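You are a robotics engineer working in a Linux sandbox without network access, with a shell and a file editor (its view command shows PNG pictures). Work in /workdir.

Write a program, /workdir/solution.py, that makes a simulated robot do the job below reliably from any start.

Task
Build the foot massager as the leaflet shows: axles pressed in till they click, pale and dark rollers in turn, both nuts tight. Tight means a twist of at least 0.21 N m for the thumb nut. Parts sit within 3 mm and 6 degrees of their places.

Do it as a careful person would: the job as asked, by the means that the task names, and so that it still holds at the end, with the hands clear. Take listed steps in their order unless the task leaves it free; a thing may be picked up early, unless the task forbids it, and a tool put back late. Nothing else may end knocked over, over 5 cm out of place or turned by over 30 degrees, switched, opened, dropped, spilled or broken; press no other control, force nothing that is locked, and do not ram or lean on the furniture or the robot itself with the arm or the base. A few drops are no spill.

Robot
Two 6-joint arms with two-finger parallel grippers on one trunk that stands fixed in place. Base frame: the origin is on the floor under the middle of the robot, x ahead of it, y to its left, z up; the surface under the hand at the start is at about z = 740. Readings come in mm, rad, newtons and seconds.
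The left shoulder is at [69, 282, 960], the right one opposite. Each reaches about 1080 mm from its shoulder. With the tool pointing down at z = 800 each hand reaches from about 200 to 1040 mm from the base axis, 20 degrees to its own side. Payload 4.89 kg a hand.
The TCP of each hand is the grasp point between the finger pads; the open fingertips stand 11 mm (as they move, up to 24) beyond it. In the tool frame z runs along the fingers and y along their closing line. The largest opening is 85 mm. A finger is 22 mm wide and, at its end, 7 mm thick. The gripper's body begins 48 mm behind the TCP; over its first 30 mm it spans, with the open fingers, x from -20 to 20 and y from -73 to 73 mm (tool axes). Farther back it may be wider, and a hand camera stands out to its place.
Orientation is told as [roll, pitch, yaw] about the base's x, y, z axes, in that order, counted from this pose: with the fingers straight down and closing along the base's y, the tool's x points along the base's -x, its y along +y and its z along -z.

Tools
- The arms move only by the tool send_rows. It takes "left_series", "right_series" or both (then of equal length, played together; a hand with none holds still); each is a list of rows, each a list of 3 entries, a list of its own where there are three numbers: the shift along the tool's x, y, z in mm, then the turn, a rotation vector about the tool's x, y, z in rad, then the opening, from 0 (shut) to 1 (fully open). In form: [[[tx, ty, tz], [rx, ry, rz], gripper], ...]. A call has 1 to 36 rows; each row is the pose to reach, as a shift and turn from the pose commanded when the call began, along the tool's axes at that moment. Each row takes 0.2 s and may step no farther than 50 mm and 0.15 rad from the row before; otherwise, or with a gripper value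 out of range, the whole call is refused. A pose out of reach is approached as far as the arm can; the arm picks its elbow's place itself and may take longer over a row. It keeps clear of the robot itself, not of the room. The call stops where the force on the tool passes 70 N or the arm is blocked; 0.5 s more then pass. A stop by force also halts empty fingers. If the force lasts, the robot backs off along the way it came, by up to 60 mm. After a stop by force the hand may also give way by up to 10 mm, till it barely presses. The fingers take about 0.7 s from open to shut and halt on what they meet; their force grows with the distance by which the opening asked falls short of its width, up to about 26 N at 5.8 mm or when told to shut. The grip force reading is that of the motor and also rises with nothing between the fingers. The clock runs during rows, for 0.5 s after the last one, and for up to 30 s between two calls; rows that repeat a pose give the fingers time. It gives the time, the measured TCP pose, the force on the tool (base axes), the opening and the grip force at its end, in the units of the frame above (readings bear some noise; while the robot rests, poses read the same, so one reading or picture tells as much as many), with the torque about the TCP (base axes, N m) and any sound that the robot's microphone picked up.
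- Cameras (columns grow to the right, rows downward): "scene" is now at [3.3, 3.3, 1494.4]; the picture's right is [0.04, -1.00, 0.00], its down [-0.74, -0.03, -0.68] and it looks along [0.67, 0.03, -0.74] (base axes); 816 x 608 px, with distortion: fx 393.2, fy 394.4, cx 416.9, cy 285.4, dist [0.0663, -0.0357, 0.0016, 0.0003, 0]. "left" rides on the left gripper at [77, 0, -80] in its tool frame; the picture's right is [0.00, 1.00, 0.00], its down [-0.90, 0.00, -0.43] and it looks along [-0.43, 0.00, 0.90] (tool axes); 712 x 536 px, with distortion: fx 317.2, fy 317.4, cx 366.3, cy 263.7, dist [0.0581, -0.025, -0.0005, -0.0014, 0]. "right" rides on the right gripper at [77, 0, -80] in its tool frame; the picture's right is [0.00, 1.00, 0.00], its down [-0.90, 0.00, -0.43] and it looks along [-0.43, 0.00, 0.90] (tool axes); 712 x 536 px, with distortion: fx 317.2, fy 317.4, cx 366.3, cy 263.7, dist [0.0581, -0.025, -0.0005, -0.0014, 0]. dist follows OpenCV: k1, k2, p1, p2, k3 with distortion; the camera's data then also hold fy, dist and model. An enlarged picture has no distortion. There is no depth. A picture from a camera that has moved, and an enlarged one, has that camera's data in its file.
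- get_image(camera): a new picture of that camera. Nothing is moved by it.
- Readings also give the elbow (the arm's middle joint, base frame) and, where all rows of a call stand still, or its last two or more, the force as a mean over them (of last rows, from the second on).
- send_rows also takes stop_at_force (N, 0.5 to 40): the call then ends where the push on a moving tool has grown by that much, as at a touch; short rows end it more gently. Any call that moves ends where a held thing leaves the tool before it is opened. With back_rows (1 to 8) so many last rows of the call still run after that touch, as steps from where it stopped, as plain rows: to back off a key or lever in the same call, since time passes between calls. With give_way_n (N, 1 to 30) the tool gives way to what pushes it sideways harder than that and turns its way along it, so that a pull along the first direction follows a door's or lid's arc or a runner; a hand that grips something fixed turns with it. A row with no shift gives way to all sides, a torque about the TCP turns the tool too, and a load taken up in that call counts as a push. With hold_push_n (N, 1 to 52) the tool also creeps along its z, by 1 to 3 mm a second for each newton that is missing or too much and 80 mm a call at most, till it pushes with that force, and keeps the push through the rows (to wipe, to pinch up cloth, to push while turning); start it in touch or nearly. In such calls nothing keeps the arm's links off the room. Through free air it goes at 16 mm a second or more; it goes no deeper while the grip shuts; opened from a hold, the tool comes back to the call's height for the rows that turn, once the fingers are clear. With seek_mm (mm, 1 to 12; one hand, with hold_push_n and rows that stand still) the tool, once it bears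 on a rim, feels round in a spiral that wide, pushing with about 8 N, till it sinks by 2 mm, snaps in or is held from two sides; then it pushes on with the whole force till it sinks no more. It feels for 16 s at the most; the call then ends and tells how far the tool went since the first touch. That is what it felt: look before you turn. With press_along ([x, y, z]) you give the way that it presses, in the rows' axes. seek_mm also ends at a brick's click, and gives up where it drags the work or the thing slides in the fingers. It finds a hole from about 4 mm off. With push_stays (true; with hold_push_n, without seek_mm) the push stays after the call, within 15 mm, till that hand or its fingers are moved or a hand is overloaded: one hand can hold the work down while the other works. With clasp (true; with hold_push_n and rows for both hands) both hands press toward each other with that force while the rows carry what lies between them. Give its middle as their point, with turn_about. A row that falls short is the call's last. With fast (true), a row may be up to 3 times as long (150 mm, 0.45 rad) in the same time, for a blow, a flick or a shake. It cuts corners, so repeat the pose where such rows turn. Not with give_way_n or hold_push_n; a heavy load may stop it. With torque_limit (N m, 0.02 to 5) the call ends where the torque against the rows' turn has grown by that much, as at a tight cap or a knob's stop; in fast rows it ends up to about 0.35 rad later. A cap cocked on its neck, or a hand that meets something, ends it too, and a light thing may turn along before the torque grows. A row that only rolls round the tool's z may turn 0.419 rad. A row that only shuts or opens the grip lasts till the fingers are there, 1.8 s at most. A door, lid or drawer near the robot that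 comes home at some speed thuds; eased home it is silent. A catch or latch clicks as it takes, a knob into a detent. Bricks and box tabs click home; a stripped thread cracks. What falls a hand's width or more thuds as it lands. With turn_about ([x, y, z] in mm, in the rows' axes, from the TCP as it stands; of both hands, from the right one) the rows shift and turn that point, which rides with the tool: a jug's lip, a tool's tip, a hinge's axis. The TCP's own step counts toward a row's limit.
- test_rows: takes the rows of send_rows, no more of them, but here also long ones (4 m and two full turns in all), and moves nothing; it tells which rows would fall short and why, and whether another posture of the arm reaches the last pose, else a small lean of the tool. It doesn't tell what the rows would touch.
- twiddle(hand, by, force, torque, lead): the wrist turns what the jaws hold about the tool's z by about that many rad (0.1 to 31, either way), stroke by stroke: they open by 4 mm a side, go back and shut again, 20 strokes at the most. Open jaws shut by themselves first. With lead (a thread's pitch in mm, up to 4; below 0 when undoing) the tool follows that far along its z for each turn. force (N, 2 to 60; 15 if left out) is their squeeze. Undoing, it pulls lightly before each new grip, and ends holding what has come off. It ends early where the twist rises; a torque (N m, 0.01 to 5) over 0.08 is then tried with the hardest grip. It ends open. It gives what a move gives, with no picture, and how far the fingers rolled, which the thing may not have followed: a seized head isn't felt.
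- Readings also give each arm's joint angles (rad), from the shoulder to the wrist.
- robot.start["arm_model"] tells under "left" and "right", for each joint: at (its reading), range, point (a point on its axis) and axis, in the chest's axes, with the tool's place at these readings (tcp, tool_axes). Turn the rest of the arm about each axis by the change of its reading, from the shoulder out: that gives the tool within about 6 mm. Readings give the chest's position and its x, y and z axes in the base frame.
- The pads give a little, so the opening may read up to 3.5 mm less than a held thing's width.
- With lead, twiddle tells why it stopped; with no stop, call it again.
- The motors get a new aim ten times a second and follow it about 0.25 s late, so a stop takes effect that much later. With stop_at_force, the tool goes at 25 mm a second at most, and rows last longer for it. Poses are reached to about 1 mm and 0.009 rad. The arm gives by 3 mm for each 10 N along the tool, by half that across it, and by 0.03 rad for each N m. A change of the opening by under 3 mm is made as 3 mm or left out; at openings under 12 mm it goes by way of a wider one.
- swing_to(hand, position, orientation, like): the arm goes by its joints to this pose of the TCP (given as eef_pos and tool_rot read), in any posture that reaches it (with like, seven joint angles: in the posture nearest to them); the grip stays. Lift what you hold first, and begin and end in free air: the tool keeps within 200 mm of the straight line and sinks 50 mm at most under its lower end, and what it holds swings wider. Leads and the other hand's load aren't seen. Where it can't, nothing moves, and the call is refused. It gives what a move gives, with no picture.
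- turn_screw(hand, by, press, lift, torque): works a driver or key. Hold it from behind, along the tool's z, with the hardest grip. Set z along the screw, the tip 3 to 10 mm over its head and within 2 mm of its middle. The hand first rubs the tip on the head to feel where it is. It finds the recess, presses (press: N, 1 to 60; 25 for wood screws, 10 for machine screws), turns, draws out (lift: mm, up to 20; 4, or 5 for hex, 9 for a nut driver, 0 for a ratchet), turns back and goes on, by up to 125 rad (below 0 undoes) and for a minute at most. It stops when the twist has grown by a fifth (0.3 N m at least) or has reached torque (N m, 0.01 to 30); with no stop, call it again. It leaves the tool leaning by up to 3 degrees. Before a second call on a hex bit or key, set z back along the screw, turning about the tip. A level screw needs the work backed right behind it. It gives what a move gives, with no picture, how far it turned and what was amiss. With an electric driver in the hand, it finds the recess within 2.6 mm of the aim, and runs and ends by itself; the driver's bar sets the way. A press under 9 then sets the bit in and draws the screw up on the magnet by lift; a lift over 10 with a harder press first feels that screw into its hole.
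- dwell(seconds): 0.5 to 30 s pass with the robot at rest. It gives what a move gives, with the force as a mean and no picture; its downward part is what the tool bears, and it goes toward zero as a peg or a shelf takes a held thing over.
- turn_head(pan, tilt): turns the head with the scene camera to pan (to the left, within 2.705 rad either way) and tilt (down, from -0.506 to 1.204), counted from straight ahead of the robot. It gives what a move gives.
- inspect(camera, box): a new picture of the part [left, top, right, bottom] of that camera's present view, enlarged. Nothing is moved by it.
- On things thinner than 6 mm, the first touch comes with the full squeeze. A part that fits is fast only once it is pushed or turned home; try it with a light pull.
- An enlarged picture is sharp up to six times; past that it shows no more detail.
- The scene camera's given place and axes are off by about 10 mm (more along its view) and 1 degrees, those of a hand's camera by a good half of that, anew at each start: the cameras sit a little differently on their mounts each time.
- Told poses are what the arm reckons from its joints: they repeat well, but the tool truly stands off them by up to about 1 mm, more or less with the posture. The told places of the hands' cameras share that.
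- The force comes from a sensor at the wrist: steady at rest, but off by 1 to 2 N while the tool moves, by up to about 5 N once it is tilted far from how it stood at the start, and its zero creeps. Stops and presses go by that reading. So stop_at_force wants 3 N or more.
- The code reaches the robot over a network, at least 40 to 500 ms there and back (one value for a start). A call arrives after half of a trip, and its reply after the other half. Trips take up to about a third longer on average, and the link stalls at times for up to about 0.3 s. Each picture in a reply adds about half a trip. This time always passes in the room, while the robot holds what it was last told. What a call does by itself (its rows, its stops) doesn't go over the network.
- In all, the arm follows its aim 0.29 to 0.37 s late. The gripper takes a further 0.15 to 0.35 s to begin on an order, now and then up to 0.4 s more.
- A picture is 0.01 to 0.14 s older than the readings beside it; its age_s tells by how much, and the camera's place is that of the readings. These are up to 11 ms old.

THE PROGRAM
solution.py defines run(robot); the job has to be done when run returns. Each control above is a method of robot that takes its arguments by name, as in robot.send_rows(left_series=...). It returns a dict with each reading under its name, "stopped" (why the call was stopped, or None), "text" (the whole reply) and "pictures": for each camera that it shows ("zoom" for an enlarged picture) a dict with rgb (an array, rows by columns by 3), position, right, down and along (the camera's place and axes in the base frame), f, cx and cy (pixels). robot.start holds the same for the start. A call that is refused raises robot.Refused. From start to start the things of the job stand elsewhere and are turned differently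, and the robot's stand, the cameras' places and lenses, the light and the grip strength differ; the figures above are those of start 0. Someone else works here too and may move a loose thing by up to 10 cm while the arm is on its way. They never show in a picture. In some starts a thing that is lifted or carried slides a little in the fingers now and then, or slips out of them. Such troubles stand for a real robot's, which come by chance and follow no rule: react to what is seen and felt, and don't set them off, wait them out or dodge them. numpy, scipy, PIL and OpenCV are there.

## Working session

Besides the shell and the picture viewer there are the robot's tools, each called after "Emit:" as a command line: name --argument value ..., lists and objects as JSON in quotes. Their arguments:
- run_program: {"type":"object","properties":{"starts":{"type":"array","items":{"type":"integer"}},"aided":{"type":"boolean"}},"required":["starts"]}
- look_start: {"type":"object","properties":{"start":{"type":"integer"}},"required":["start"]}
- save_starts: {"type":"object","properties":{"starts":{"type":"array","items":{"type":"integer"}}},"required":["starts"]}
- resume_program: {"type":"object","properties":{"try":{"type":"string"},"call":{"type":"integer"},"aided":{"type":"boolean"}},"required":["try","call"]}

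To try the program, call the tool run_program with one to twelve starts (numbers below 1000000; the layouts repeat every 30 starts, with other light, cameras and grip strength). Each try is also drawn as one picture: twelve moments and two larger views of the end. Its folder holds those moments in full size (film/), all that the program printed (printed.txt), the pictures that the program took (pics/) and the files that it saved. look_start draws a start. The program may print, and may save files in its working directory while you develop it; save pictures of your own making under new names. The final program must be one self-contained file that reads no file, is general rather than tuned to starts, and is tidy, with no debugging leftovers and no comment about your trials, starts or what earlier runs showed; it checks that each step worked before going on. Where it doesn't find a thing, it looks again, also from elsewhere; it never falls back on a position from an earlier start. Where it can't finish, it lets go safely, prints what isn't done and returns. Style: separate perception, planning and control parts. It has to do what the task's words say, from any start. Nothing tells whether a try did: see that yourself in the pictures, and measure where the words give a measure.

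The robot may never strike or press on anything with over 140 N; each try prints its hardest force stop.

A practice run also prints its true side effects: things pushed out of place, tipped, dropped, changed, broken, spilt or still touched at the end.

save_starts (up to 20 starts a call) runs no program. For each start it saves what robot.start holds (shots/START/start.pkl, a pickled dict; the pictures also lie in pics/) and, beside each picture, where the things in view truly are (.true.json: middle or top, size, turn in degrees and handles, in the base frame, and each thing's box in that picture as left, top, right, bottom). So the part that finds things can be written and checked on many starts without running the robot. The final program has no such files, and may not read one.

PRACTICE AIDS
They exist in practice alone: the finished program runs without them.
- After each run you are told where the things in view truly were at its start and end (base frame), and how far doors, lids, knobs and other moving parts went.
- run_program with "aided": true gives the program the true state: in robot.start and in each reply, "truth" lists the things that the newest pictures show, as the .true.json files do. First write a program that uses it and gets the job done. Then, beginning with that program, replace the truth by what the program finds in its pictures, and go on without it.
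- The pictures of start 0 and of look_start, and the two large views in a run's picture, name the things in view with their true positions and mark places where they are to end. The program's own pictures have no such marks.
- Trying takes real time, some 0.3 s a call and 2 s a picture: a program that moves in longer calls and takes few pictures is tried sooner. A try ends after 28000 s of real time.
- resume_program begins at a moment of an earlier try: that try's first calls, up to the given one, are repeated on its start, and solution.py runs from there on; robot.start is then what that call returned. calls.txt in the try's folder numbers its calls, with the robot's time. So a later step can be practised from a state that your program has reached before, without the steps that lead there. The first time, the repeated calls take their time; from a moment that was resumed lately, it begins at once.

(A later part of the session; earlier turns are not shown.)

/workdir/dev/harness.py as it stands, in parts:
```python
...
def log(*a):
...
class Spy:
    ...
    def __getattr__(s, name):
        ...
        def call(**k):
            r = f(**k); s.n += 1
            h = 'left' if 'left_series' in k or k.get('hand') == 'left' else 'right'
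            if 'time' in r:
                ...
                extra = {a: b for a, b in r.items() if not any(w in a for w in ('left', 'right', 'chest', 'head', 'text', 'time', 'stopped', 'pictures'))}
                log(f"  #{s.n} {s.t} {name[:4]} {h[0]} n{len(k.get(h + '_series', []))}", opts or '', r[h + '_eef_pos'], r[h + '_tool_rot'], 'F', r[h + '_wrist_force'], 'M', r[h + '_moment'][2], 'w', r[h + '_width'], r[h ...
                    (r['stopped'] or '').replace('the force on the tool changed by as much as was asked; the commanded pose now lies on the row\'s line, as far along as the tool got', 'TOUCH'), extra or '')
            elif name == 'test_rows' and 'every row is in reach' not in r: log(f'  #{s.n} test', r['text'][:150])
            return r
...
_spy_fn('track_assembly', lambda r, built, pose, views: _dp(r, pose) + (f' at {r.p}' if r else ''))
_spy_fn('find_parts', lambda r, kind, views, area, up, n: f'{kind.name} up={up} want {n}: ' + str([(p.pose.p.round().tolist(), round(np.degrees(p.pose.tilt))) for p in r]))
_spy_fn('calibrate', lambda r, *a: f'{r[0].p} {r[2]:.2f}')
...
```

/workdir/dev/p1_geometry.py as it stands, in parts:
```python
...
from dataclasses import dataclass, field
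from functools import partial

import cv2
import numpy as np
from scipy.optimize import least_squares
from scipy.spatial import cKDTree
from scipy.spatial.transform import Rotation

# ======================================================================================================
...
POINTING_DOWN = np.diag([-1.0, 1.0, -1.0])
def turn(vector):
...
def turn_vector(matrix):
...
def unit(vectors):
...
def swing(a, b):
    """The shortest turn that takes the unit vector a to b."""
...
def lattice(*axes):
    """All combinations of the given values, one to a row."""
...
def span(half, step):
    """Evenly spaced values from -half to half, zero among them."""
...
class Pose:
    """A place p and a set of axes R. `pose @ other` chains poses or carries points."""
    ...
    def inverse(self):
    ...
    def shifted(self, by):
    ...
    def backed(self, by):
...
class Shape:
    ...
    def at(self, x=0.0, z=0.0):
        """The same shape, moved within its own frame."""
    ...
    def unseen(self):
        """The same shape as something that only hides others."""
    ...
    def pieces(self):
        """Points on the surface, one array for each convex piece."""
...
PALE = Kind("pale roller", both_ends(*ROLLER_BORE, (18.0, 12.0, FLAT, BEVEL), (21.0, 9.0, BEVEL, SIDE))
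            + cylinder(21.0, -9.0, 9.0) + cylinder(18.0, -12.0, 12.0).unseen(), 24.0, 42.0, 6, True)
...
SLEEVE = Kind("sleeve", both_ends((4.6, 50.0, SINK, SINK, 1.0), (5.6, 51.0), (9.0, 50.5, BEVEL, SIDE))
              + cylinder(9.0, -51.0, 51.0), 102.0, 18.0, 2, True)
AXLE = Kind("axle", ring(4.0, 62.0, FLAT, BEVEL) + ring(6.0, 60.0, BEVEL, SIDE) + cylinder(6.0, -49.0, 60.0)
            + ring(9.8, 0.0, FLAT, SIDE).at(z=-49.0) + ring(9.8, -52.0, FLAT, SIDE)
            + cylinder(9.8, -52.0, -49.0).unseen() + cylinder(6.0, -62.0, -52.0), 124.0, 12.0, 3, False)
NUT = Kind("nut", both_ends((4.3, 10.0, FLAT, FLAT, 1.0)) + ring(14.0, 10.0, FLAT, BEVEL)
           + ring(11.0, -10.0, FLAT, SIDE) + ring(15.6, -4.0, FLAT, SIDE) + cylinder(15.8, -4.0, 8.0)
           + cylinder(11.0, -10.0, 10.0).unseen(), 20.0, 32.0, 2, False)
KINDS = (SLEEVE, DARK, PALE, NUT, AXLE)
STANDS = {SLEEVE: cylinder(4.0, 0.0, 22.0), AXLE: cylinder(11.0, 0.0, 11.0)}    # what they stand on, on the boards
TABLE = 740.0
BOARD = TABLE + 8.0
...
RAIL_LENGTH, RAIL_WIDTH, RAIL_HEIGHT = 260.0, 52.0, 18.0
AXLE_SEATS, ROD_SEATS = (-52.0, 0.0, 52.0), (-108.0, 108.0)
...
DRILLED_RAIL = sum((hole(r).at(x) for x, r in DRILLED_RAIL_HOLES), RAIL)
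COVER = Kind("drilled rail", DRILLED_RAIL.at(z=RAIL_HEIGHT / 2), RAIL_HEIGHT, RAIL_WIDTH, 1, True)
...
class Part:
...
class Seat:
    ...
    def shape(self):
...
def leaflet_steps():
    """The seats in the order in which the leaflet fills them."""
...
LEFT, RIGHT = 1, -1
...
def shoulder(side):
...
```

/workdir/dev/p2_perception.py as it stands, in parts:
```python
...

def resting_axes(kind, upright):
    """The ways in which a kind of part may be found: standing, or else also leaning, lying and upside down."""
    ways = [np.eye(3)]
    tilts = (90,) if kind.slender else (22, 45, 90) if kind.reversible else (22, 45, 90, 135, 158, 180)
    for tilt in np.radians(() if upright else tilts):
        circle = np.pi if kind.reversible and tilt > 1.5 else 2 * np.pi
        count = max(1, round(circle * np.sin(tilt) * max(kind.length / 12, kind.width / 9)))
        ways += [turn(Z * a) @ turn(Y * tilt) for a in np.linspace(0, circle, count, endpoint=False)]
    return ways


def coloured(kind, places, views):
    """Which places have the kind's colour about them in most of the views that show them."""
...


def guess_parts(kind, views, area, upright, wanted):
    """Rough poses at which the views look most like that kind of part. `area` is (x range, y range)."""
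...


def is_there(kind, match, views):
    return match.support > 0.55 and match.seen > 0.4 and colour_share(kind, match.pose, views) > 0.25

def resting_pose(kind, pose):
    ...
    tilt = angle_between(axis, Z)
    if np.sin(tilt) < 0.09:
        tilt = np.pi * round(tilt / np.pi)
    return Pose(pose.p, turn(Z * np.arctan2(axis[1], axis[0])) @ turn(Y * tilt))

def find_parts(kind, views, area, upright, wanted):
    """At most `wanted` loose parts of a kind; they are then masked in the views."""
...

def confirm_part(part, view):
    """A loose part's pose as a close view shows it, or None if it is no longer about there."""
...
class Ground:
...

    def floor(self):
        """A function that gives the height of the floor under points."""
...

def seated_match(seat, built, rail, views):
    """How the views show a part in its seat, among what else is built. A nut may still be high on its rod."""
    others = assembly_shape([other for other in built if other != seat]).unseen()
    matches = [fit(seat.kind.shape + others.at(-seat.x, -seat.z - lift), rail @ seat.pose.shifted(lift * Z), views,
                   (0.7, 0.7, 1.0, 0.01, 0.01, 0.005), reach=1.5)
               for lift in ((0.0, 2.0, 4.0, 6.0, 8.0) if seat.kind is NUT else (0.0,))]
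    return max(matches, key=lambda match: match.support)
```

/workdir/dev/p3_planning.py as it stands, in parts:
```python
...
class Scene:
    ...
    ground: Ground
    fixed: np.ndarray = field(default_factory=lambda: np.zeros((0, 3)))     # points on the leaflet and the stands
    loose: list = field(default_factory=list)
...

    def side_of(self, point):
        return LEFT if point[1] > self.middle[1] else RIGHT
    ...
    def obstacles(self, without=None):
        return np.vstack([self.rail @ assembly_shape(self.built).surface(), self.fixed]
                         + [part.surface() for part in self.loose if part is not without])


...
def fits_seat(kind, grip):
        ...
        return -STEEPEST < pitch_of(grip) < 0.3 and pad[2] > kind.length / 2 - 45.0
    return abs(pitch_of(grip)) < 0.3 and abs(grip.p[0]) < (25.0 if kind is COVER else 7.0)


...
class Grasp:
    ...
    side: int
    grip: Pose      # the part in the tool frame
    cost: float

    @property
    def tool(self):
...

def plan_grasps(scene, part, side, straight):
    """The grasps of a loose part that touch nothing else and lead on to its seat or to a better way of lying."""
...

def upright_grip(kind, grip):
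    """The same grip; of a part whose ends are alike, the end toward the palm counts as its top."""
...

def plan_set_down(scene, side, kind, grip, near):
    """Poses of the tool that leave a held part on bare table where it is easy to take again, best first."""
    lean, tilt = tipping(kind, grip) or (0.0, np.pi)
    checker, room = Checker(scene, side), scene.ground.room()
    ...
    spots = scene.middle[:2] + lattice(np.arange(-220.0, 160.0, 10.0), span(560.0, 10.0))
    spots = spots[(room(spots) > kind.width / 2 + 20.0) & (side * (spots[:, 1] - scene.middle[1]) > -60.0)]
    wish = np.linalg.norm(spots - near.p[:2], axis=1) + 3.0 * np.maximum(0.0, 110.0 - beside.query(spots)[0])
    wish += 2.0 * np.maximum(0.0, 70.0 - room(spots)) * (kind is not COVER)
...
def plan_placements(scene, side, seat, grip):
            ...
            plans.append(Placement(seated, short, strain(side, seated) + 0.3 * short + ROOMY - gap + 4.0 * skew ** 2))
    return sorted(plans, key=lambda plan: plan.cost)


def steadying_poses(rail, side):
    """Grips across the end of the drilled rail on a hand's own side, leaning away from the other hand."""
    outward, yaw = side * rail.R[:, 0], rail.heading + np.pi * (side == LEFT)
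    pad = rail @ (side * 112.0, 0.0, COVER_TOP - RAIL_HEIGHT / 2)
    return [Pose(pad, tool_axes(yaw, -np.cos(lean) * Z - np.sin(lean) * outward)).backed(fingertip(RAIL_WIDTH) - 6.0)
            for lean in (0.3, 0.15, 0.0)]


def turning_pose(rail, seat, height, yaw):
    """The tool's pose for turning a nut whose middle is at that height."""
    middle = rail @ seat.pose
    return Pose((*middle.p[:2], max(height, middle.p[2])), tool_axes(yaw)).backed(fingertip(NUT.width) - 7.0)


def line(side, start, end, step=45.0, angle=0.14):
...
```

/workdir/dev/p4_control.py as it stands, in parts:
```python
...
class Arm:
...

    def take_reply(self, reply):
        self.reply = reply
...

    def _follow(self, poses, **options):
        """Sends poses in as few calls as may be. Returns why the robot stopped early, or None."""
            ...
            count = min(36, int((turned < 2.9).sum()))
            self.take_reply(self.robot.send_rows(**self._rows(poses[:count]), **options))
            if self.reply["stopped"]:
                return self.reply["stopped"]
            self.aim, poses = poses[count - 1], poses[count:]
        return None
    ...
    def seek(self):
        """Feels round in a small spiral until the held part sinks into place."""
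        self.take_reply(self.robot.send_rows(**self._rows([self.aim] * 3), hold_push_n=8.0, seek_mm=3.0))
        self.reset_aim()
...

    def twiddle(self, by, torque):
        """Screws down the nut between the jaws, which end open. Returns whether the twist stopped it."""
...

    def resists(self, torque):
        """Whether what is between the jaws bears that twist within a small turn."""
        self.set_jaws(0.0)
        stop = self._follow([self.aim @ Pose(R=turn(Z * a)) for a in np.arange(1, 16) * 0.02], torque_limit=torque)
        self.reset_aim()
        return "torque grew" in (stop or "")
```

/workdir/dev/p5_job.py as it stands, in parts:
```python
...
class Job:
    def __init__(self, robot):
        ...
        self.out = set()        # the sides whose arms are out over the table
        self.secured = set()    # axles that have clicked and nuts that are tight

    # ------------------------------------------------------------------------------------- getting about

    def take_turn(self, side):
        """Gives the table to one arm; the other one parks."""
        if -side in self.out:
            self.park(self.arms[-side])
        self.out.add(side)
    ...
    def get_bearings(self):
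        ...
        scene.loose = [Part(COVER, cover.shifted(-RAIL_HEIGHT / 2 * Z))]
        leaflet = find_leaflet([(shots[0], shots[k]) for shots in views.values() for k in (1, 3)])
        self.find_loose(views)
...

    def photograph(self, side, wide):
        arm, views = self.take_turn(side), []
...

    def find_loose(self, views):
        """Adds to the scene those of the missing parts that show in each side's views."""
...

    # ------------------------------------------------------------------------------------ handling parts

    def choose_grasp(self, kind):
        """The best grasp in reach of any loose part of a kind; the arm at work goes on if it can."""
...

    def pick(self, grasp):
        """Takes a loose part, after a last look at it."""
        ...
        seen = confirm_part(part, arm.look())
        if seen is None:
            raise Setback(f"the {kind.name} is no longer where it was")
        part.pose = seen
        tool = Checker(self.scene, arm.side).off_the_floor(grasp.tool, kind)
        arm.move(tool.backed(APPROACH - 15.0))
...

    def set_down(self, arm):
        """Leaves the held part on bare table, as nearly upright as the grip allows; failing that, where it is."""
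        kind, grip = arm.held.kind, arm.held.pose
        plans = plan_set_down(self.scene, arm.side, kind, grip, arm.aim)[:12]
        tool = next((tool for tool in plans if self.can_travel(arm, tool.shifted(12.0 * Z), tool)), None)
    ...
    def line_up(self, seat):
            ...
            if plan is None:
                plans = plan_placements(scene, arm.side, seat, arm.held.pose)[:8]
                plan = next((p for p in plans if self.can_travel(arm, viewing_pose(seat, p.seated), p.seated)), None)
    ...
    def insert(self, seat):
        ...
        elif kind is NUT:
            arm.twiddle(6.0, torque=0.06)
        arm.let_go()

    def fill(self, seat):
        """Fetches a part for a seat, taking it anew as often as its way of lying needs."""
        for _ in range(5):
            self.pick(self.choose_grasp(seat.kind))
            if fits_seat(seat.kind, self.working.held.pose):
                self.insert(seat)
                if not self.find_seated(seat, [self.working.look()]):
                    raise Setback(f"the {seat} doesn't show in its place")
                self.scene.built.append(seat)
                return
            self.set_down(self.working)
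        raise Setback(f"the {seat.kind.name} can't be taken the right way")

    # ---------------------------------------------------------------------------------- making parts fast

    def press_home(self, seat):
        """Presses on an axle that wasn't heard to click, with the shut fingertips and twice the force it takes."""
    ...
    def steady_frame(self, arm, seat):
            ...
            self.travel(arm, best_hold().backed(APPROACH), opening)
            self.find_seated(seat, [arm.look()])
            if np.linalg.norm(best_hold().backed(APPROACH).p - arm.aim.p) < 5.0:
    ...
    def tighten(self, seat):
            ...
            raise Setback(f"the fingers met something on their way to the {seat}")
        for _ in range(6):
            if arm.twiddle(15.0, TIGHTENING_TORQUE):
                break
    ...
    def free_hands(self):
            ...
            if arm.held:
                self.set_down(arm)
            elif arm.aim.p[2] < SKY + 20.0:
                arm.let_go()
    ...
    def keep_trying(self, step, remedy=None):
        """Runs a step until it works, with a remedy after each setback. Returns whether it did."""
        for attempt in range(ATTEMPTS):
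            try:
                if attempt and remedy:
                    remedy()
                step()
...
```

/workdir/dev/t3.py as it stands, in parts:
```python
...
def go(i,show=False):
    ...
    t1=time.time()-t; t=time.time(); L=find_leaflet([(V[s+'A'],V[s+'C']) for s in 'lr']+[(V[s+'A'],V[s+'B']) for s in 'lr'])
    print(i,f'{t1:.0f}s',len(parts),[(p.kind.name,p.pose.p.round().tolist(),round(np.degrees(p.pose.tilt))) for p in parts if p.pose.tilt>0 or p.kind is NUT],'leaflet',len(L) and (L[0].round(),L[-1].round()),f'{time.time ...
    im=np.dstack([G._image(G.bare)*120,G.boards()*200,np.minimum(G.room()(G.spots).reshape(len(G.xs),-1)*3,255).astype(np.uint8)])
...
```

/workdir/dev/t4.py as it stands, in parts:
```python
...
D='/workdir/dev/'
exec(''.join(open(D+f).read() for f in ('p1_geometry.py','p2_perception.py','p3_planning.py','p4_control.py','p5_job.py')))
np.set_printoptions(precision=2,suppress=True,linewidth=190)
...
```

```bash
cd /workdir; ls shots; python3 - <<'EOF'
import json,glob,numpy as np
for i in sorted(int(d.split('/')[-1]) for d in glob.glob('shots/*')):
    T=json.load(open(f'shots/{i}/pics/000_scene.true.json'))['things']
    if i==0: print(T[0])
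    g=lambda n:[t for t in T if n in t['name']]
    m=lambda t:np.round(t.get('middle',t.get('top')))[:2].tolist()
    tr=lambda t:[v for k,v in t.items() if 'turn' in k]
    print(i,[(m(t),tr(t)) for t in g('rod rail')],[(m(t),tr(t)) for t in g('drilled')],'sl',[m(t) for t in g('sleeve')],'ax',[m(t) for t in g('axle')],'nut',[m(t) for t in g('nut')])
EOF
```

```text
0
1
10
11
2
3
4
5
6
7
8
9
{'name': 'rod rail', 'centre': [659.0, 13.0, 816.0], 'size': [260.0, 52.0, 152.0], 'yaw': -91.0, 'tilt': 0, 'foot_top_z': [740.0, 892.0], 'box': [371, 256, 477, 312]}AttributeError: 'NoneType' object has no attribute 'rint'

The above exception was the direct cause of the following exception:

Traceback (most recent call last):
  File "<stdin>", line 8, in <module>
  File "<stdin>", line 6, in <lambda>
TypeError: loop of ufunc does not support argument 0 of type NoneType which has no callable rint method
```

```bash
cd /workdir; python3 - <<'EOF'
import json,glob,numpy as np
for i in range(12):
    T=json.load(open(f'shots/{i}/pics/000_scene.true.json'))['things']
    g=lambda n:[t for t in T if n in t['name']]
    m=lambda t:[int(v) for v in t['centre'][:2]]
    print(i,[(m(t),t['yaw']) for t in g('rod rail')+g('drilled')],'sl',[m(t) for t in g('sleeve')],'ax',[m(t) for t in g('axle')],'nut',[m(t) for t in g('nut')], 'max roller x',max(t['centre'][0] for t in g('roller')))
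EOF
```

```text
0 [([659, 13], -91.0), ([554, 30], -82.0)] sl [[690, -176], [696, -236]] ax [] nut [] max roller x 666.0
1 [([672, 132], -92.0), ([527, 127], -72.0)] sl [[703, -76], [701, -136]] ax [] nut [] max roller x 666.0
2 [([772, -60], -60.0), ([604, -68], -103.0)] sl [[760, -270], [760, -330]] ax [] nut [] max roller x 706.0
3 [([671, 29], 69.0), ([526, 19], -94.0)] sl [[710, -170], [710, -230]] ax [] nut [] max roller x 661.0
4 [([693, -68], 120.0), ([538, -43], -97.0)] sl [[710, -270], [710, -330]] ax [] nut [] max roller x 755.0
5 [([700, 20], -70.0), ([566, 38], -93.0)] sl [[710, -170], [710, -230]] ax [] nut [] max roller x 652.0
6 [([753, 19], 135.0), ([579, -30], -96.0)] sl [[760, -220], [760, -280]] ax [] nut [] max roller x 739.0
7 [([672, -36], -87.0), ([545, -42], 65.0)] sl [[710, -220], [710, -280]] ax [] nut [] max roller x 777.0
8 [([704, 18], -110.0), ([548, 23], -89.0)] sl [[686, -173], [690, -233]] ax [] nut [] max roller x 660.0
9 [([648, 28], -91.0), ([570, 13], -88.0)] sl [[710, -170], [710, -230]] ax [] nut [] max roller x 765.0
10 [([688, -11], 96.0), ([600, -28], -87.0)] sl [[760, -220], [760, -280]] ax [] nut [] max roller x 825.0
11 [([681, 84], -95.0), ([582, 66], -92.0)] sl [[763, -120], [765, -180]] ax [] nut [] max roller x 713.0
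```

```bash
cd /workdir; mkdir -p dev/bak1; cp dev/p*.py dev/bak1/; python3 - <<'EOF'
def sub(f,a,b):
    s=open(f).read(); assert s.count(a)==1,(f,a,s.count(a)); open(f,'w').write(s.replace(a,b))
def block(f,start,end,new):
    s=open(f).read(); i=s.index(start); j=s.index(end,i) if end else len(s); open(f,'w').write(s[:i]+new+s[j:])
P1,P2,P3,P4,P5=['dev/'+f for f in ('p1_geometry.py','p2_perception.py','p3_planning.py','p4_control.py','p5_job.py')]

# ---------------- perception
block(P2,'def resting_axes','def coloured','''def resting_axes(kind, upright):
    """The ways in which a kind of part is looked for: standing, or else also leaning, lying and upside down."""
    ways = [np.eye(3)]
    tilts = () if upright else (22, 45, 90) if kind.reversible else (22, 45, 90, 135, 158, 180)
    for tilt in np.radians(tilts):
        circle = np.pi if kind.reversible and tilt > 1.5 else 2 * np.pi
        count = max(1, round(circle * np.sin(tilt) * kind.width / 9))
        ways += [turn(Z * a) @ turn(Y * tilt) for a in np.linspace(0, circle, count, endpoint=False)]
    return ways


''')
block(P2,'def guess_parts','def is_there','''def guess_resting(kind, views, spots, upright, wanted):
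    """Scored poses over the given spots at which the views look most like that kind of part at rest."""
    surface, gates = kind.shape.surface(), {}
    for axes in resting_axes(kind, upright):
        for floor in (BOARD, TABLE) if upright else (BOARD, TABLE, TABLE + RAIL_HEIGHT):
            height = floor - (surface @ axes[2]).min()
            level = round(height / 4)
            if level not in gates:
                gates[level] = spots[coloured(kind, np.insert(spots, 2, height, axis=1), views)]
            tiles = (gates[level] // 160) @ (100, 1)
            for tile in np.unique(tiles):
                places = np.insert(gates[level][tiles == tile], 2, height, axis=1)
                scores = scan(kind.shape, axes, places, views, 2.0)
                for _ in range(wanted):
                    best = int(np.argmax(scores))
                    yield scores[best], Pose(places[best], axes)
                    scores[np.linalg.norm(places - places[best], axis=1) < kind.width] = 0.0


def flanks(kind, view):
    """The straight edges that may be a slender part's flank: the rays to their ends, and the way to its axis."""
    lines = cv2.createLineSegmentDetector().detect(cv2.cvtColor(view.rgb, cv2.COLOR_RGB2GRAY))[0]
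    for ends in () if lines is None else lines.reshape(-1, 2, 2):
        if np.linalg.norm(ends[1] - ends[0]) > 22.0:
            rays = view.rays(ends)
            for inward in np.outer((1, -1), unit(np.cross(*rays))):
                inside = view.pose.p + 300.0 * np.linspace(*rays, 9) + 3.5 * inward
                if (view.shows(inside) * view.colour_map(kind)[view.cells(view.project(inside))]).mean() > 0.7:
                    yield view.pose.p, rays, inward


def guess_slender(kind, views):
    """Scored poses of a slender part that may lie any way, from flanks that show in two views."""
    half, tried = kind.length / 2, set()
    for first, second in combinations([list(flanks(kind, view)) for view in views], 2):
        for pair in product(first, second):
            normals = [inward for _, _, inward in pair]
            axis = np.cross(*normals)
            if np.linalg.norm(axis) < 0.25:
                continue
            axis = unit(axis * np.sign(axis.sum()))
            foot = np.linalg.solve(normals + [axis], [inward @ eye + kind.width / 2 for eye, _, inward in pair] + [0])
            ends = np.sort([np.cross(eye - foot, rays) @ inward / (np.cross(axis, rays) @ inward)
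                            for eye, rays, inward in pair])
            middles = foot + np.arange(ends.max() - half - 4.0, ends.min() + half + 4.0, 2.0)[:, None] * axis
            middles = middles[np.abs(middles[:, 2] - half * abs(axis[2]) - TABLE - 15.0) < 18.0]
            cell = (*np.round(middles[len(middles) // 2:][:1].ravel() / 3), *np.round(axis * 30))
            if len(middles) and ends[:, 1].min() - ends[:, 0].max() > 12.0 and cell not in tried:
                tried.add(cell)
                for axes in (swing(Z, axis), swing(Z, -axis))[:1 if kind.reversible else 2]:
                    scores = scan(kind.shape, axes, middles, views, 2.0)
                    yield scores.max(), Pose(middles[np.argmax(scores)], axes)


''')
block(P2,'def find_parts','def confirm_part','''def find_parts(kind, searches, upright, wanted, possible):
    """At most `wanted` loose parts of a kind; they are then masked in the views.

    Each search is some views with the spots that they cover. `possible` tells whether a part may lie as found.
    """
    tilt, matches = 0.05 if kind.slender else 0.2, []
    for views, spots in searches:
        guesses = (guess_slender(kind, views) if kind.slender and not upright else
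                   guess_resting(kind, views, spots, upright, wanted))
        guesses = sorted((guess for guess in guesses if guess[0] > 0.12), key=lambda guess: -guess[0])
        for pose in [pose for _, pose in guesses if possible(Part(kind, pose))][:12 + 6 * wanted]:
            matches.append((fit(kind.shape, pose, views, (5, 5, 5, tilt, tilt, tilt)), views))
    parts = []
    for match, views in sorted(matches, key=lambda entry: -entry[0].support):
        part = Part(kind, resting_pose(kind, match.pose))
        apart = all(np.linalg.norm(part.pose.p - other.pose.p) > 14.0 for other in parts)
        if len(parts) < wanted and apart and possible(part) and is_there(kind, match, views):
            parts.append(part)
            for view in (view for shots, _ in searches for view in shots):
                view.cover(match.pose @ piece for piece in kind.shape.pieces())
    return parts


''')
sub(P2,'''    if np.sin(tilt) < 0.09:
''','''    if np.sin(tilt) < (0.035 if kind.slender else 0.09):
''')
sub(P2,'''    def floor(self):''','''    def extent(self):
        """A function that tells which points are over the table."""
        bare = cv2.morphologyEx(self._image(self.bare), cv2.MORPH_OPEN, np.ones((5, 5), np.uint8))
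        outlines, _ = cv2.findContours(bare | self.boards(), cv2.RETR_EXTERNAL, cv2.CHAIN_APPROX_SIMPLE)
        table = cv2.fillConvexPoly(np.zeros_like(bare), cv2.convexHull(max(outlines, key=cv2.contourArea)), 1)
        return lambda points: table[self._cells(points)] > 0

    def floor(self):''')
block(P2,'def seated_match',None,'''def seated_match(seat, built, rail, views):
    """How the views show a part in its seat, among what else is built. A nut may still be high on its rod."""
    others = assembly_shape([other for other in built if other != seat]).unseen()
    matches = [fit(seat.kind.shape + others.at(-seat.x, -seat.z - lift), rail @ seat.pose.shifted(lift * Z), views,
                   (0.7, 0.7, 1.0, 0.01, 0.01, 0.005), reach=1.5)
               for lift in ((0.0, 2.0, 4.0, 6.0, 8.0) if seat.kind is NUT else (0.0,))]
    return max(matches, key=lambda match: match.support)


def find_seated(seat, built, rail, views):
    """The pose of the part in a seat, or None if the seat shows empty."""
    match = seated_match(seat, built, rail, views)
    colour = AXLE if seat.kind is PALE else seat.kind       # in the stack's shade a pale roller is just wood
    filled = match.support > 0.47 and match.seen > 0.3 and colour_share(colour, match.pose, views) > 0.25
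    return match.pose if filled else None
''')
sub(P1,"from functools import partial\n","from functools import partial\nfrom itertools import combinations, product\n")

# ---------------- planning
block(P3,'    fixed: np.ndarray','    def side_of','''    leaflet: np.ndarray = field(default_factory=lambda: np.zeros((0, 3)))   # points on it
    stands: list = field(default_factory=list)      # points on each of the boards' pegs and sockets
    loose: list = field(default_factory=list)       # parts
    built: list = field(default_factory=list)       # seats
    refuted: list = field(default_factory=list)     # parts that a close look didn't find

''')
sub(P3,'''        return np.vstack([self.rail @ assembly_shape(self.built).surface(), self.fixed]
                         + [part.surface() for part in self.loose if part is not without])
''','''        return np.vstack([self.rail @ assembly_shape(self.built).surface(), self.leaflet, *self.stands]
                         + [part.surface() for part in self.loose if part is not without])

    def allows(self, part, over_table):
        """Whether a loose part can be there: on the table, not in the leaflet, not on a rod, not sought in vain."""
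        place, spine = part.pose.p, part.pose @ (span(part.kind.length / 2, 4.0)[:, None] * Z)
        posts = self.rail @ np.outer(AXLE_SEATS + ROD_SEATS, X)
        return (over_table(place[None])[0] and cdist(spine, self.leaflet).min(initial=np.inf) > 5.7
                and cdist([place[:2]], posts[:, :2]).min() > 8.0
                and all(np.linalg.norm(other.pose.p - place) > 8.0 for other in self.refuted))
''')
sub(P1,"from scipy.spatial import cKDTree\n","from scipy.spatial import cKDTree\nfrom scipy.spatial.distance import cdist\n")
sub(P3,'''    return abs(pitch_of(grip)) < 0.3 and abs(grip.p[0]) < (25.0 if kind is COVER else 7.0)
''','''    pitch, offset = {COVER: (0.3, 25.0), NUT: (0.1, 3.0)}.get(kind, (0.3, 7.0))
    return abs(pitch_of(grip)) < pitch and abs(grip.p[0]) < offset
''')
sub(P3,'''    grip: Pose      # the part in the tool frame
    cost: float
''','''    grip: Pose      # the part in the tool frame
    direct: bool    # whether it leads straight on to the seat
    cost: float
''')
block(P3,'def plan_grasps','def upright_grip','''def plan_grasps(scene, part, side, straight, leads_to_seat):
    """The grasps of a loose part that touch nothing else and lead on to its seat or to a better way of lying."""
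    kind, checker = part.kind, Checker(scene, side, without=part)
    opening, lying = kind.width + JAW_MARGIN, part.pose.tilt > 1.2
    ends = (np.eye(3), turn(Y * np.pi))[:2 if kind.reversible and lying else 1]
    grasps = []
    for tool in (part.pose @ Pose(R=end) @ hold for hold in holds(kind, straight) for end in ends):
        if np.pi - tool.tilt > STEEPEST or abs(tool.R[2, 1]) > (0.1 if lying else 0.8) or strain(side, tool) == np.inf:
            continue
        height, tool = tool.p[2], checker.off_the_floor(tool, kind)
        grip = upright_grip(kind, tool.inverse() @ part.pose)
        if bite(kind, grip) < 8:
            continue
        gap = checker.gap(way_out(tool) + [tool.shifted(up * Z) for up in (25, 60)], opening)
        if gap < TIGHT:
            continue
        cost = strain(side, tool) + 0.3 * (tool.p[2] - height) + np.linalg.norm(tool.p - scene.rail.p) / 200
        direct = leads_to_seat(side, grip)
        if not direct:
            way_down = tipping(kind, grip)
            if way_down is None:
                continue
            cost += 15.0 + 10.0 * way_down[1] + 0.03 * abs(grip.p[0])
        elif kind is COVER:
            cost += 0.3 * abs(grip.p[0])
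        grasps.append(Grasp(part, side, tool.inverse() @ part.pose, direct, cost + ROOMY - gap))
    return grasps


''')
sub(P3,'''def plan_set_down(scene, side, kind, grip, near):
    """Poses of the tool that leave a held part on bare table where it is easy to take again, best first."""
''','''def plan_set_down(scene, side, kind, grip, near, taker):
    """Poses of the tool that leave a held part on bare table where the hand `taker` gets it easily, best first."""
''')
sub(P3,'''    spots = spots[(room(spots) > kind.width / 2 + 20.0) & (side * (spots[:, 1] - scene.middle[1]) > -60.0)]
''','''    stretch = cdist(spots, [shoulder(side)[:2], shoulder(taker)[:2]]).max(1)
    spots = spots[(room(spots) > kind.width / 2 + 20.0) & (stretch < 830.0)]
''')
sub(P3,'''    return sorted(plans, key=lambda plan: plan.cost)


''','''    return sorted(plans, key=lambda plan: plan.cost)


def seat_test(scene, seat):
    """A function that tells whether a hand can bring a part, held in some grip, into the seat."""
    known = {}

    def leads_to_seat(side, grip):
        key = (side, round(10 * pitch_of(grip)), *np.round(grip.p / 4))
        if key not in known:
            known[key] = fits_seat(seat.kind, grip) and bool(plan_placements(scene, side, seat, grip))
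        return known[key]

    return leads_to_seat


''')

# ---------------- control
block(P4,'    def take_reply','    def _follow','''    def _order(self, control, **arguments):
        """Calls one of the robot's controls. Returns why it stopped early, or None."""
        try:
            self.reply = getattr(self.robot, control)(**arguments)
        except self.robot.Refused as refusal:
            self.reply = self.robot.dwell(seconds=0.5)
            self.reset_aim()
            raise Setback(str(refusal)) from refusal
        self.sounds += str(self.reply.get("heard", ""))
        return self.reply["stopped"]

''')
sub(P4,'''            self.take_reply(self.robot.send_rows(**self._rows(poses[:count]), **options))
            if self.reply["stopped"]:
                return self.reply["stopped"]
''','''            stop = self._order("send_rows", **self._rows(poses[:count]), **options)
            if stop:
                return stop
''')
sub(P4,'''self.take_reply(self.robot.send_rows(**self._rows([self.aim] * 3), hold_push_n=8.0, seek_mm=3.0))''','''self._order("send_rows", **self._rows([self.aim] * 3), hold_push_n=8.0, seek_mm=3.0)''')
block(P4,'    def twiddle','    def resists','''    def twiddle(self, torque):
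        """Screws the nut between the jaws down by two strokes; they end open. Returns whether the twist stopped it."""
        self.held = None
        stop = self._order("twiddle", hand=self.name, by=4.9, force=15.0, torque=torque, lead=THREAD_PITCH)
        self.reset_aim()
        self.opening = float(self.reading("width"))
        return bool(stop)

''')

# ---------------- job
sub(P5,'''        self.secured = set()    # axles that have clicked and nuts that are tight
''','''        self.secured = set()    # axles that have clicked and nuts that are tight
        self.setbacks = 0       # in the present step
        self.dice = np.random.default_rng(0)

    def ranked(self, plans):
        """Plans with the cheapest first; after setbacks chance has a say, so that another way gets its turn."""
        return sorted(plans, key=lambda plan: plan.cost + min(self.setbacks, 4) * self.dice.random())
''')
block(P5,'        leaflet = find_leaflet','    def photograph','''        scene.leaflet = find_leaflet([(shots[0], shots[k]) for shots in views.values() for k in (1, 3)])
        self.map_ground(views)
        self.find_loose(views)
        scene.stands = [STANDS[part.kind].surface() + (*part.pose.p[:2], BOARD)
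                        for part in scene.loose if part.kind in STANDS and part.pose.tilt < 0.1]

''')
block(P5,'    def find_loose','    # ------------------------------------------------------------------------------------ handling parts','''    def map_ground(self, views):
        y = self.scene.middle[1]
        for side, shots in views.items():
            self.scene.ground.update(shots, (y, y + 700.0 * side))

    def find_loose(self, views):
        """Adds to the scene those of the missing parts that show in each side's views."""
        scene, all_views = self.scene, sum(views.values(), [])
        for view in all_views:
            view.colour_map(None)
            view.cover(scene.pieces())
        if scene.missing(COVER):
            match = find_rail(DRILLED_RAIL, all_views)
            if match.support > 0.6:
                scene.loose.append(Part(COVER, match.pose.shifted(-RAIL_HEIGHT / 2 * Z)))
                for view in all_views:
                    view.cover(scene.pieces())
        over_table = scene.ground.extent()
        spots = scene.middle[:2] + lattice(np.arange(-260.0, 440.0, 2.0), span(680.0, 2.0))
        spots = spots[over_table(spots)]
        searches = [(shots, spots[side * (spots[:, 1] - scene.middle[1]) > -40.0]) for side, shots in views.items()]
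        for upright in (True, False):
            for kind in KINDS:
                if scene.missing(kind):
                    scene.loose += find_parts(kind, searches, upright and kind is not NUT, scene.missing(kind),
                                              partial(scene.allows, over_table=over_table))
        self.map_ground(views)

    def take_stock(self, seat):
        """Looks the table over anew, ever more widely, until every part is accounted for."""
        scene, first = self.scene, self.working.side
        for side, wide in ((first, False), (-first, False), (-first, True), (first, True)):
            views = self.photograph(side, wide)
            seated = self.check_seat(seat, views[0])
            scene.loose = [part for part in scene.loose
                           if part.kind is not COVER and scene.side_of(part.pose.p) != side]
            self.find_loose({side: views})
            if seated and seat not in scene.built and scene.missing(seat.kind):
                scene.built.append(seat)
            if not any(scene.missing(kind) for kind in (*KINDS, COVER)):
                return
        scene.refuted.clear()

    def check_seat(self, seat, view):
        """Finds the assembly again, and returns the pose of the part in that seat, or None if it is empty."""
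        scene = self.scene
        others = [other for other in scene.built if other != seat]
        rail = track_assembly(others + [seat], scene.rail, [view]) or track_assembly(others, scene.rail, [view])
        scene.rail = rail or scene.rail
        return find_seated(seat, others, scene.rail, [view])

''')
block(P5,'    def choose_grasp','    def pick','''    def choose_grasp(self, seat):
        """The best grasp in reach of any loose part for a seat; the arm at work goes on if it can."""
        kind, leads_to_seat = seat.kind, seat_test(self.scene, seat)
        parts = [part for part in self.scene.loose if part.kind is kind]
        grasps = []
        for straight in (True, False):
            for part, side in product(parts, self.arms):
                for grasp in plan_grasps(self.scene, part, side, straight, leads_to_seat):
                    grasp.cost += 5.0 * (side != self.working.side) + 6.0 * (side != self.scene.side_of(part.pose.p))
                    grasps.append(grasp)
            for grasp in self.ranked(grasp for grasp in grasps if grasp.direct or not straight)[:25]:
                if self.can_travel(self.take_turn(grasp.side), grasp.tool.backed(APPROACH), grasp.tool):
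                    return grasp
        raise Setback(f"no {kind.name} can be taken" if parts else f"no {kind.name} is to be seen")

''')
sub(P5,'''        if seen is None:
            raise''','''        if seen is None:
            self.scene.loose.remove(part)
            self.scene.refuted.append(part)
            raise''')
sub(P5,'''    def set_down(self, arm):''','''    def set_down(self, arm, taker):''')
sub(P5,'grip, arm.aim)[:12]','grip, arm.aim, taker)[:12]')
sub(P5,'''plans = plan_placements(scene, arm.side, seat, arm.held.pose)[:8]''','''plans = self.ranked(plan_placements(scene, arm.side, seat, arm.held.pose))[:8]''')
sub(P5,'arm.twiddle(6.0, torque=0.06)','arm.twiddle(torque=0.06)')
block(P5,'    def fill','    # ---------------------------------------------------------------------------------- making parts fast','''    def fill(self, seat):
        """Fetches a part for a seat. One that lies wrong, or is for the other hand, goes by way of the table."""
        for _ in range(5):
            self.pick(self.choose_grasp(seat))
            arm, leads_to_seat = self.working, seat_test(self.scene, seat)
            if leads_to_seat(arm.side, arm.held.pose):
                self.insert(seat)
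                if not self.check_seat(seat, arm.look()):
                    raise Setback(f"the {seat} doesn't show in its place")
                self.scene.built.append(seat)
                return
            plain_grip = next(holds(seat.kind, straight=True)).inverse()
            self.set_down(arm, arm.side if leads_to_seat(arm.side, plain_grip) else -arm.side)
        raise Setback(f"the {seat.kind.name} can't be taken the right way")

''')
s=open(P5).read(); s=s.replace('self.find_seated(seat, [arm.look()])','self.check_seat(seat, arm.look())'); open(P5,'w').write(s)
sub(P5,'''        for _ in range(6):
            if arm.twiddle(15.0, TIGHTENING_TORQUE):''','''        for _ in range(12):
            if arm.twiddle(TIGHTENING_TORQUE):''')
sub(P5,'''                self.set_down(arm)
            elif''','''                self.set_down(arm, arm.side)
            elif''')
sub(P5,'''        for attempt in range(ATTEMPTS):
            try:
                if attempt and remedy:''','''        for attempt in range(ATTEMPTS):
            self.setbacks = attempt
            try:
                if attempt and remedy:''')
sub('dev/harness.py',"lambda r, kind, views, area, up, n:","lambda r, kind, searches, up, n, poss:")
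EOF
python3 dev/build.py; awk 'length>120{print FILENAME": "FNR}' dev/p[1-5]*.py; python3 -c "import solution"
cat >> dev/t4.py <<'EOF'
def survey(run):
    I=index(run); first=min(int(os.path.basename(f)[:-4]) for f in glob.glob(f'/workdir/runs/{run}/state/*.pkl'))
    job=restore(run,first); cs=[c for c in sorted(I) if c<=first]
    return job,{side:[view(job,I[c][0],85,h) for c in cs if I[c][3]==h][-4:] for side,h in ((RIGHT,'right'),(LEFT,'left'))}
_restore=restore
def restore(run,call):
    job=_restore(run,call); sc=job.scene
    if hasattr(sc,'fixed'):
        f=sc.fixed; n=0
        while np.isclose(f[-1-n,2],(748,759,759,770),atol=.01).any() or (np.isclose(f[-1-n,2]-748,np.r_[np.linspace(0,22,4),np.linspace(0,11,3)],atol=.01).any()): n+=1
        sc.leaflet,sc.stands=f[:len(f)-n],[f[len(f)-n:]]; del sc.fixed
    if not hasattr(sc,'refuted'): sc.refuted=[]
    job.setbacks=0; job.dice=np.random.default_rng(0)
    return job
EOF
cat > dev/x.py <<'EOF'
exec(open('/workdir/dev/t4.py').read())
for run in ['016_start1','016_start3','016_start4','016_start5','015_start0','015_start2','015_start9']:
    job,V=survey(run); sc=job.scene; sc.loose=[p for p in sc.loose if p.kind is COVER]; sc.ground=Ground(sc.middle)
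    t=time.time(); job.map_ground(V); job.find_loose(V); print(run,len(sc.leaflet),f'{time.time()-t:.1f}s',[k.name for k in KINDS if sc.missing(k)],[(p.kind.name[0],*p.pose.p.round().astype(int).tolist(),round(np.degrees(p.pose.tilt))) for p in sc.loose if p.kind in (AXLE,SLEEVE,NUT) or p.pose.tilt>.01])
    # the line search alone
    job,V=survey(run); sc=job.scene; sc.loose=[p for p in sc.loose if not p.kind.slender]
    for v in sum(V.values(),[]): v.colour_map(None); v.cover(sc.pieces())
    for kind,side in ((AXLE,LEFT),(SLEEVE,RIGHT)):
        t=time.time(); r=find_parts(kind,[(V[side],None)],False,kind.count,partial(sc.allows,over_table=sc.ground.extent()))
        print('    lines',kind.name,f'{time.time()-t:.1f}s',[(*p.pose.p.round().astype(int).tolist(),round(np.degrees(p.pose.tilt))) for p in r])
run='016_start5'; I=index(run); job=restore(run,96); sc=job.scene; V=[view(job,I[c][0],85,'left') for c in (99,101,104,106)]
sc.loose=[p for p in sc.loose if p.pose.p[1]<0]; t=time.time(); job.find_loose({LEFT:V}); print(time.time()-t,[(p.kind.name[0],*p.pose.p.round().astype(int).tolist(),round(np.degrees(p.pose.tilt),1)) for p in sc.loose if p.kind is AXLE])
EOF
python3 dev/x.py
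```

```text
016_start1 2301 16.6s [] [('s', 703, -76, 799, 0), ('s', 701, -136, 799, 0), ('n', 772, -220, 750, 0), ('n', 697, -266, 758, 0), ('a', 726, 495, 810, 0), ('a', 712, 335, 810, 0), ('a', 719, 415, 810, 0)]
    lines axle 6.0s [(726, 495, 810, 0), (712, 335, 810, 0), (719, 415, 810, 0)]
    lines sleeve 2.1s [(703, -76, 799, 0), (701, -136, 799, 0)]
016_start3 2301 17.5s [] [('s', 710, -230, 801, 0), ('s', 710, -170, 801, 0), ('n', 710, -361, 759, 0), ('n', 739, -308, 759, 0), ('a', 723, 251, 810, 0), ('a', 710, 410, 810, 0), ('a', 716, 330, 811, 0)]
    lines axle 3.6s [(723, 251, 810, 0), (710, 410, 810, 0), (716, 330, 811, 0)]
    lines sleeve 2.2s [(710, -230, 801, 0), (710, -170, 800, 0)]
016_start4 2301 16.2s [] [('s', 711, -270, 799, 0), ('s', 711, -330, 800, 0), ('d', 757, -384, 758, 10), ('n', 691, -383, 758, 0), ('n', 711, -460, 758, 0), ('a', 697, 334, 811, 0), ('a', 711, 174, 811, 0), ('a', 704, 254, 811, 0)]
    lines axle 3.3s [(697, 334, 811, 0), (711, 174, 811, 0), (704, 254, 811, 0)]
    lines sleeve 1.7s [(711, -330, 800, 0)]
016_start5 2379 14.9s [] [('s', 710, -230, 799, 0), ('s', 710, -170, 800, 0), ('n', 717, -270, 758, 0), ('n', 711, -360, 757, 0), ('a', 715, 253, 810, 0), ('a', 709, 332, 810, 0), ('a', 703, 412, 810, 0)]
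    lines axle 3.7s [(715, 253, 810, 0), (709, 332, 810, 0), (703, 412, 810, 0)]
    lines sleeve 2.2s [(710, -230, 799, 0), (710, -170, 799, 0)]
015_start0 2223 20.4s [] [('s', 696, -235, 800, 0), ('s', 690, -175, 800, 0), ('n', 708, -364, 759, 0), ('n', 753, -279, 754, 26), ('a', 717, 235, 811, 0), ('a', 727, 394, 811, 0), ('a', 722, 315, 811, 0)]
    lines axle 4.4s [(717, 235, 811, 0), (727, 394, 811, 0), (722, 315, 811, 0)]
    lines sleeve 3.0s [(696, -235, 800, 0), (690, -175, 800, 0)]
015_start2 2379 23.8s [] [('s', 760, -269, 800, 0), ('s', 760, -330, 800, 0), ('n', 760, -460, 758, 0), ('a', 774, 316, 811, 0), ('a', 776, 156, 811, 0), ('a', 775, 236, 811, 0), ('n', 823, -390, 755, 89)]
    lines axle 6.6s [(774, 316, 811, 0), (776, 156, 811, 0), (775, 236, 811, 0)]
    lines sleeve 2.8s [(760, -330, 800, 0), (760, -269, 800, 0)]
015_start9 2301 14.7s [] [('s', 711, -229, 799, 0), ('s', 711, -169, 799, 0), ('d', 766, -333, 757, 14), ('n', 691, -301, 758, 0), ('n', 689, -362, 758, 0), ('a', 691, 416, 810, 0), ('a', 704, 337, 810, 0), ('a', 718, 258, 810, 0)]
    lines axle 6.3s [(691, 416, 810, 0), (704, 337, 810, 0), (718, 258, 810, 0)]
    lines sleeve 2.6s [(711, -229, 799, 0), (711, -169, 799, 0)]
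8.192386388778687 [('a', 709, 404, 811, np.float64(11.0))]
```

```bash
cd /workdir; cat > dev/mock.py <<'EOF'
"""kinematic dry run of the planning with perfect perception"""
exec(open('/workdir/dev/t4.py').read())
class Reply(dict):
    def __contains__(s,k): return k=='every row is in reach' or dict.__contains__(s,k)
class Mock:
    class Refused(Exception): pass
    def __init__(s,job): s.job=job; s.pose={a.name:a.aim for a in job.arms.values()}; s.width={'left':85,'right':85}; s.grip=0; s.notes=[]; s.skip=None; s.rows=0
    def reply(s,stop=None):
        r=Reply(stopped=stop,heard='snap')
        for n,p in s.pose.items(): r[n+'_eef_pos']=p.p; r[n+'_tool_rot']=Rotation.from_matrix(p.R@POINTING_DOWN).as_euler('xyz'); r[n+'_width']=s.width[n]
        return r
    def test_rows(s,**k): return Reply()
    def send_rows(s,**k):
        n='left' if 'left_series' in k else 'right'; base=s.pose[n]; arm=s.job.arms[LEFT if n=='left' else RIGHT]
        if 'torque_limit' in k: return s.reply('torque grew')
        ch=Checker(s.job.scene,arm.side,without=s.skip); prev=Pose()
        for t,r,g in k[n+'_series']:
            step=Pose(t,turn(r)); assert np.linalg.norm(step.p-prev.p)<50 and np.linalg.norm(turn_vector(prev.R.T@step.R))<.15; prev=step; s.rows+=1
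            s.pose[n]=base@step; s.width[n]=g*85 or s.grip
            if not s.tight:
                gap=ch.gap([s.pose[n]],s.width[n],5.)
                if gap<1: s.notes.append(f'gap {gap:.0f} {s.step} at {s.pose[n].p.round()}')
        return s.reply()
    def twiddle(s,hand,torque,**k): s.width[hand]=46; return s.reply('twist' if torque>.1 else None)
Arm.look=lambda s:None
def _oo(s,*a): pass
Arm.check_hold=_oo
confirm_part=lambda part,view:part.pose
def _measure(s,seat): s.working.tool=s.working.aim
Job.measure=_measure
Job.check_seat=lambda s,seat,view:s.scene.rail@seat.pose
_pick=Job.pick
def _pick2(s,g):
    s.robot.grip=g.part.kind.width; s.robot.skip=g.part; _pick(s,g); s.robot.log.append(f"{'LR'[g.side<0]}{np.degrees(pitch_of(s.working.held.pose)):.0f}".replace('-0','').rstrip('0') if abs(pitch_of(s.working.held.pose))<.01 else f"{'LR'[g.side<0]}{np.degrees(pitch_of(s.working.held.pose)):.0f}")
Job.pick=_pick2
_sd=Job.set_down
def _sd2(s,arm,taker): _sd(s,arm,taker); s.robot.skip=s.scene.loose[-1]; s.robot.log.append(f'v{s.scene.loose[-1].pose.p[:2].round().astype(int).tolist()}')
Job.set_down=_sd2
_ti=Job.tighten
def _ti2(s,seat):
    s.robot.grip=RAIL_WIDTH; s.robot.tight=True; _ti(s,seat); s.robot.tight=False
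Job.tighten=_ti2
def dry(run,shift=(0,0),rail=None,edit=None,seats=slice(None)):
    job,V=survey(run); sc=job.scene; sc.loose=[p for p in sc.loose if p.kind is COVER]; sc.ground=Ground(sc.middle)
    cache=f'/workdir/v/{run}.scene'
    if os.path.exists(cache): sc.loose,sc.ground.__dict__=[(Part(KIND_BY_NAME[n],Pose(p,R))) for n,p,R in pickle.load(open(cache,'rb'))[0]],pickle.load(open(cache,'rb'))[1]
    else: job.map_ground(V); job.find_loose(V); pickle.dump(([(p.kind.name,p.pose.p,p.pose.R) for p in sc.loose],sc.ground.__dict__),open(cache,'wb'))
    d=np.array([*shift,0.]); sc.middle=sc.middle+d; sc.rail=sc.rail.shifted(d); sc.leaflet=sc.leaflet+d; sc.stands=[p+d for p in sc.stands]
    for p in sc.loose: p.pose=p.pose.shifted(d)
    g=sc.ground; g.xs=g.xs+d[0]; g.ys=g.ys+d[1]; g.spots=g.spots+d[:2]
    if rail: sc.rail=Pose(sc.rail.p+(*rail[:2],0),turn(Z*np.radians(rail[2])))
    if edit: edit(sc)
    job.robot=m=Mock(job); m.tight=False; m.log=[]
    for a in job.arms.values(): a.robot=m; a.reply=m.reply()
    t=time.time(); S=leaflet_steps(); sc.built=S[:seats.start or 0]
    for s in sc.built: sc.loose.remove([p for p in sc.loose if p.kind is s.kind][-1])
    for seat in S[seats]:
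        m.step=str(seat); m.log.append('|')
        try: job.complete(seat)
        except Setback as e: m.log.append(f'FAIL {seat}: {e}'); break
    print(run,shift,sc.rail.p.round(),round(np.degrees(sc.rail.heading)),f'{time.time()-t:.0f}s',''.join(m.log),*sorted(set(m.notes))[:4],flush=True)
    return job
EOF
cat > dev/x.py <<'EOF'
exec(open('/workdir/dev/mock.py').read())
for run in sys.argv[1:]: dry(run)
EOF
(python3 dev/x.py 016_start1 016_start3 016_start4 015_start0 > v/o1.txt 2>&1 &  python3 dev/x.py 015_start2 016_start5 015_start9 > v/o2.txt 2>&1; wait); cat v/o1.txt v/o2.txt
```

```text
016_start1 (0, 0) [671. 132. 757.] 87 90s |L|L|L|L|L|L|L|L|L|R|R|R|R|R|R|R|L|R20v[526, 127]R|R|Rv[491, 7]L
016_start3 (0, 0) [671.  29. 757.] 69 78s |L|L|L|L|L|L|L|L|L|R|R|R|R|R|R|R|R|R20v[526, 19]R|R|R
016_start4 (0, 0) [694. -68. 758.] 120 70s |L|L|L|L|L|L|L|L|L|R|R|R|R|R|R|R|R|L|R|R
015_start0 (0, 0) [658.  13. 758.] 89 72s |L|L|L|L|L|L|L|L|L|R|R|R|R|R|R|R|R|L|R|R
015_start2 (0, 0) [772. -59. 758.] 120 95s |L-20|L|L|L|L|L|R|R|R|R|R|R|Lv[691, -116]R|L|L|R|R|R|R|R-90v[841, -446]R-45v[841, -456]R
016_start5 (0, 0) [699.  21. 756.] 110 85s |L|L|L|L|L|L|L|L|L|R|R|R|R|R|R|R|R|L20v[565, 39]L|R|R
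015_start9 (0, 0) [647.  27. 757.] 89 67s |L|L|L|L|L|L|L|L|L|R|R|R|R|R|R|R|R|FAIL drilled rail: no drilled rail can be taken
```

```bash
cd /workdir; cat > dev/x.py <<'EOF'
exec(open('/workdir/dev/mock.py').read())
job=dry('016_start3',seats=slice(17,17)); sc=job.scene; seat=leaflet_steps()[17]; part=[p for p in sc.loose if p.kind is COVER][0]; print(part.pose.p,part.pose.R)
ch=Checker(sc,RIGHT,part)
for h in holds(COVER,True):
    tool=part.pose@h; t2=ch.off_the_floor(tool,COVER); grip=t2.inverse()@part.pose
    print(tool.p,t2.p[2],strain(RIGHT,tool),bite(COVER,grip),ch.gap(way_out(t2),66),seat_test(sc,seat)(RIGHT,grip))
EOF
python3 dev/x.py
```

```text
016_start3 (0, 0) [671.  29. 757.] 69 0s 
[526.3   18.98 748.06] [[ 0.06 -1.    0.  ]
 [ 1.    0.06  0.  ]
 [ 0.    0.    1.  ]]
[526.3   18.98 763.77] 770.2118079247673 0.2786409440459681 7 10.0 True
[526.3   18.98 763.77] 770.2118079247673 1.4229069872115003 7 10.0 True
[527.22  33.95 763.77] 770.2118079247673 0.2675588746076944 7 10.0 True
[527.22  33.95 763.77] 770.2118079247673 1.448316520676352 7 10.0 True
[525.39   4.01 763.77] 770.2118079247673 0.2903133088419269 7 10.0 True
[525.39   4.01 763.77] 770.2118079247673 1.396920374165091 7 10.0 True
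```

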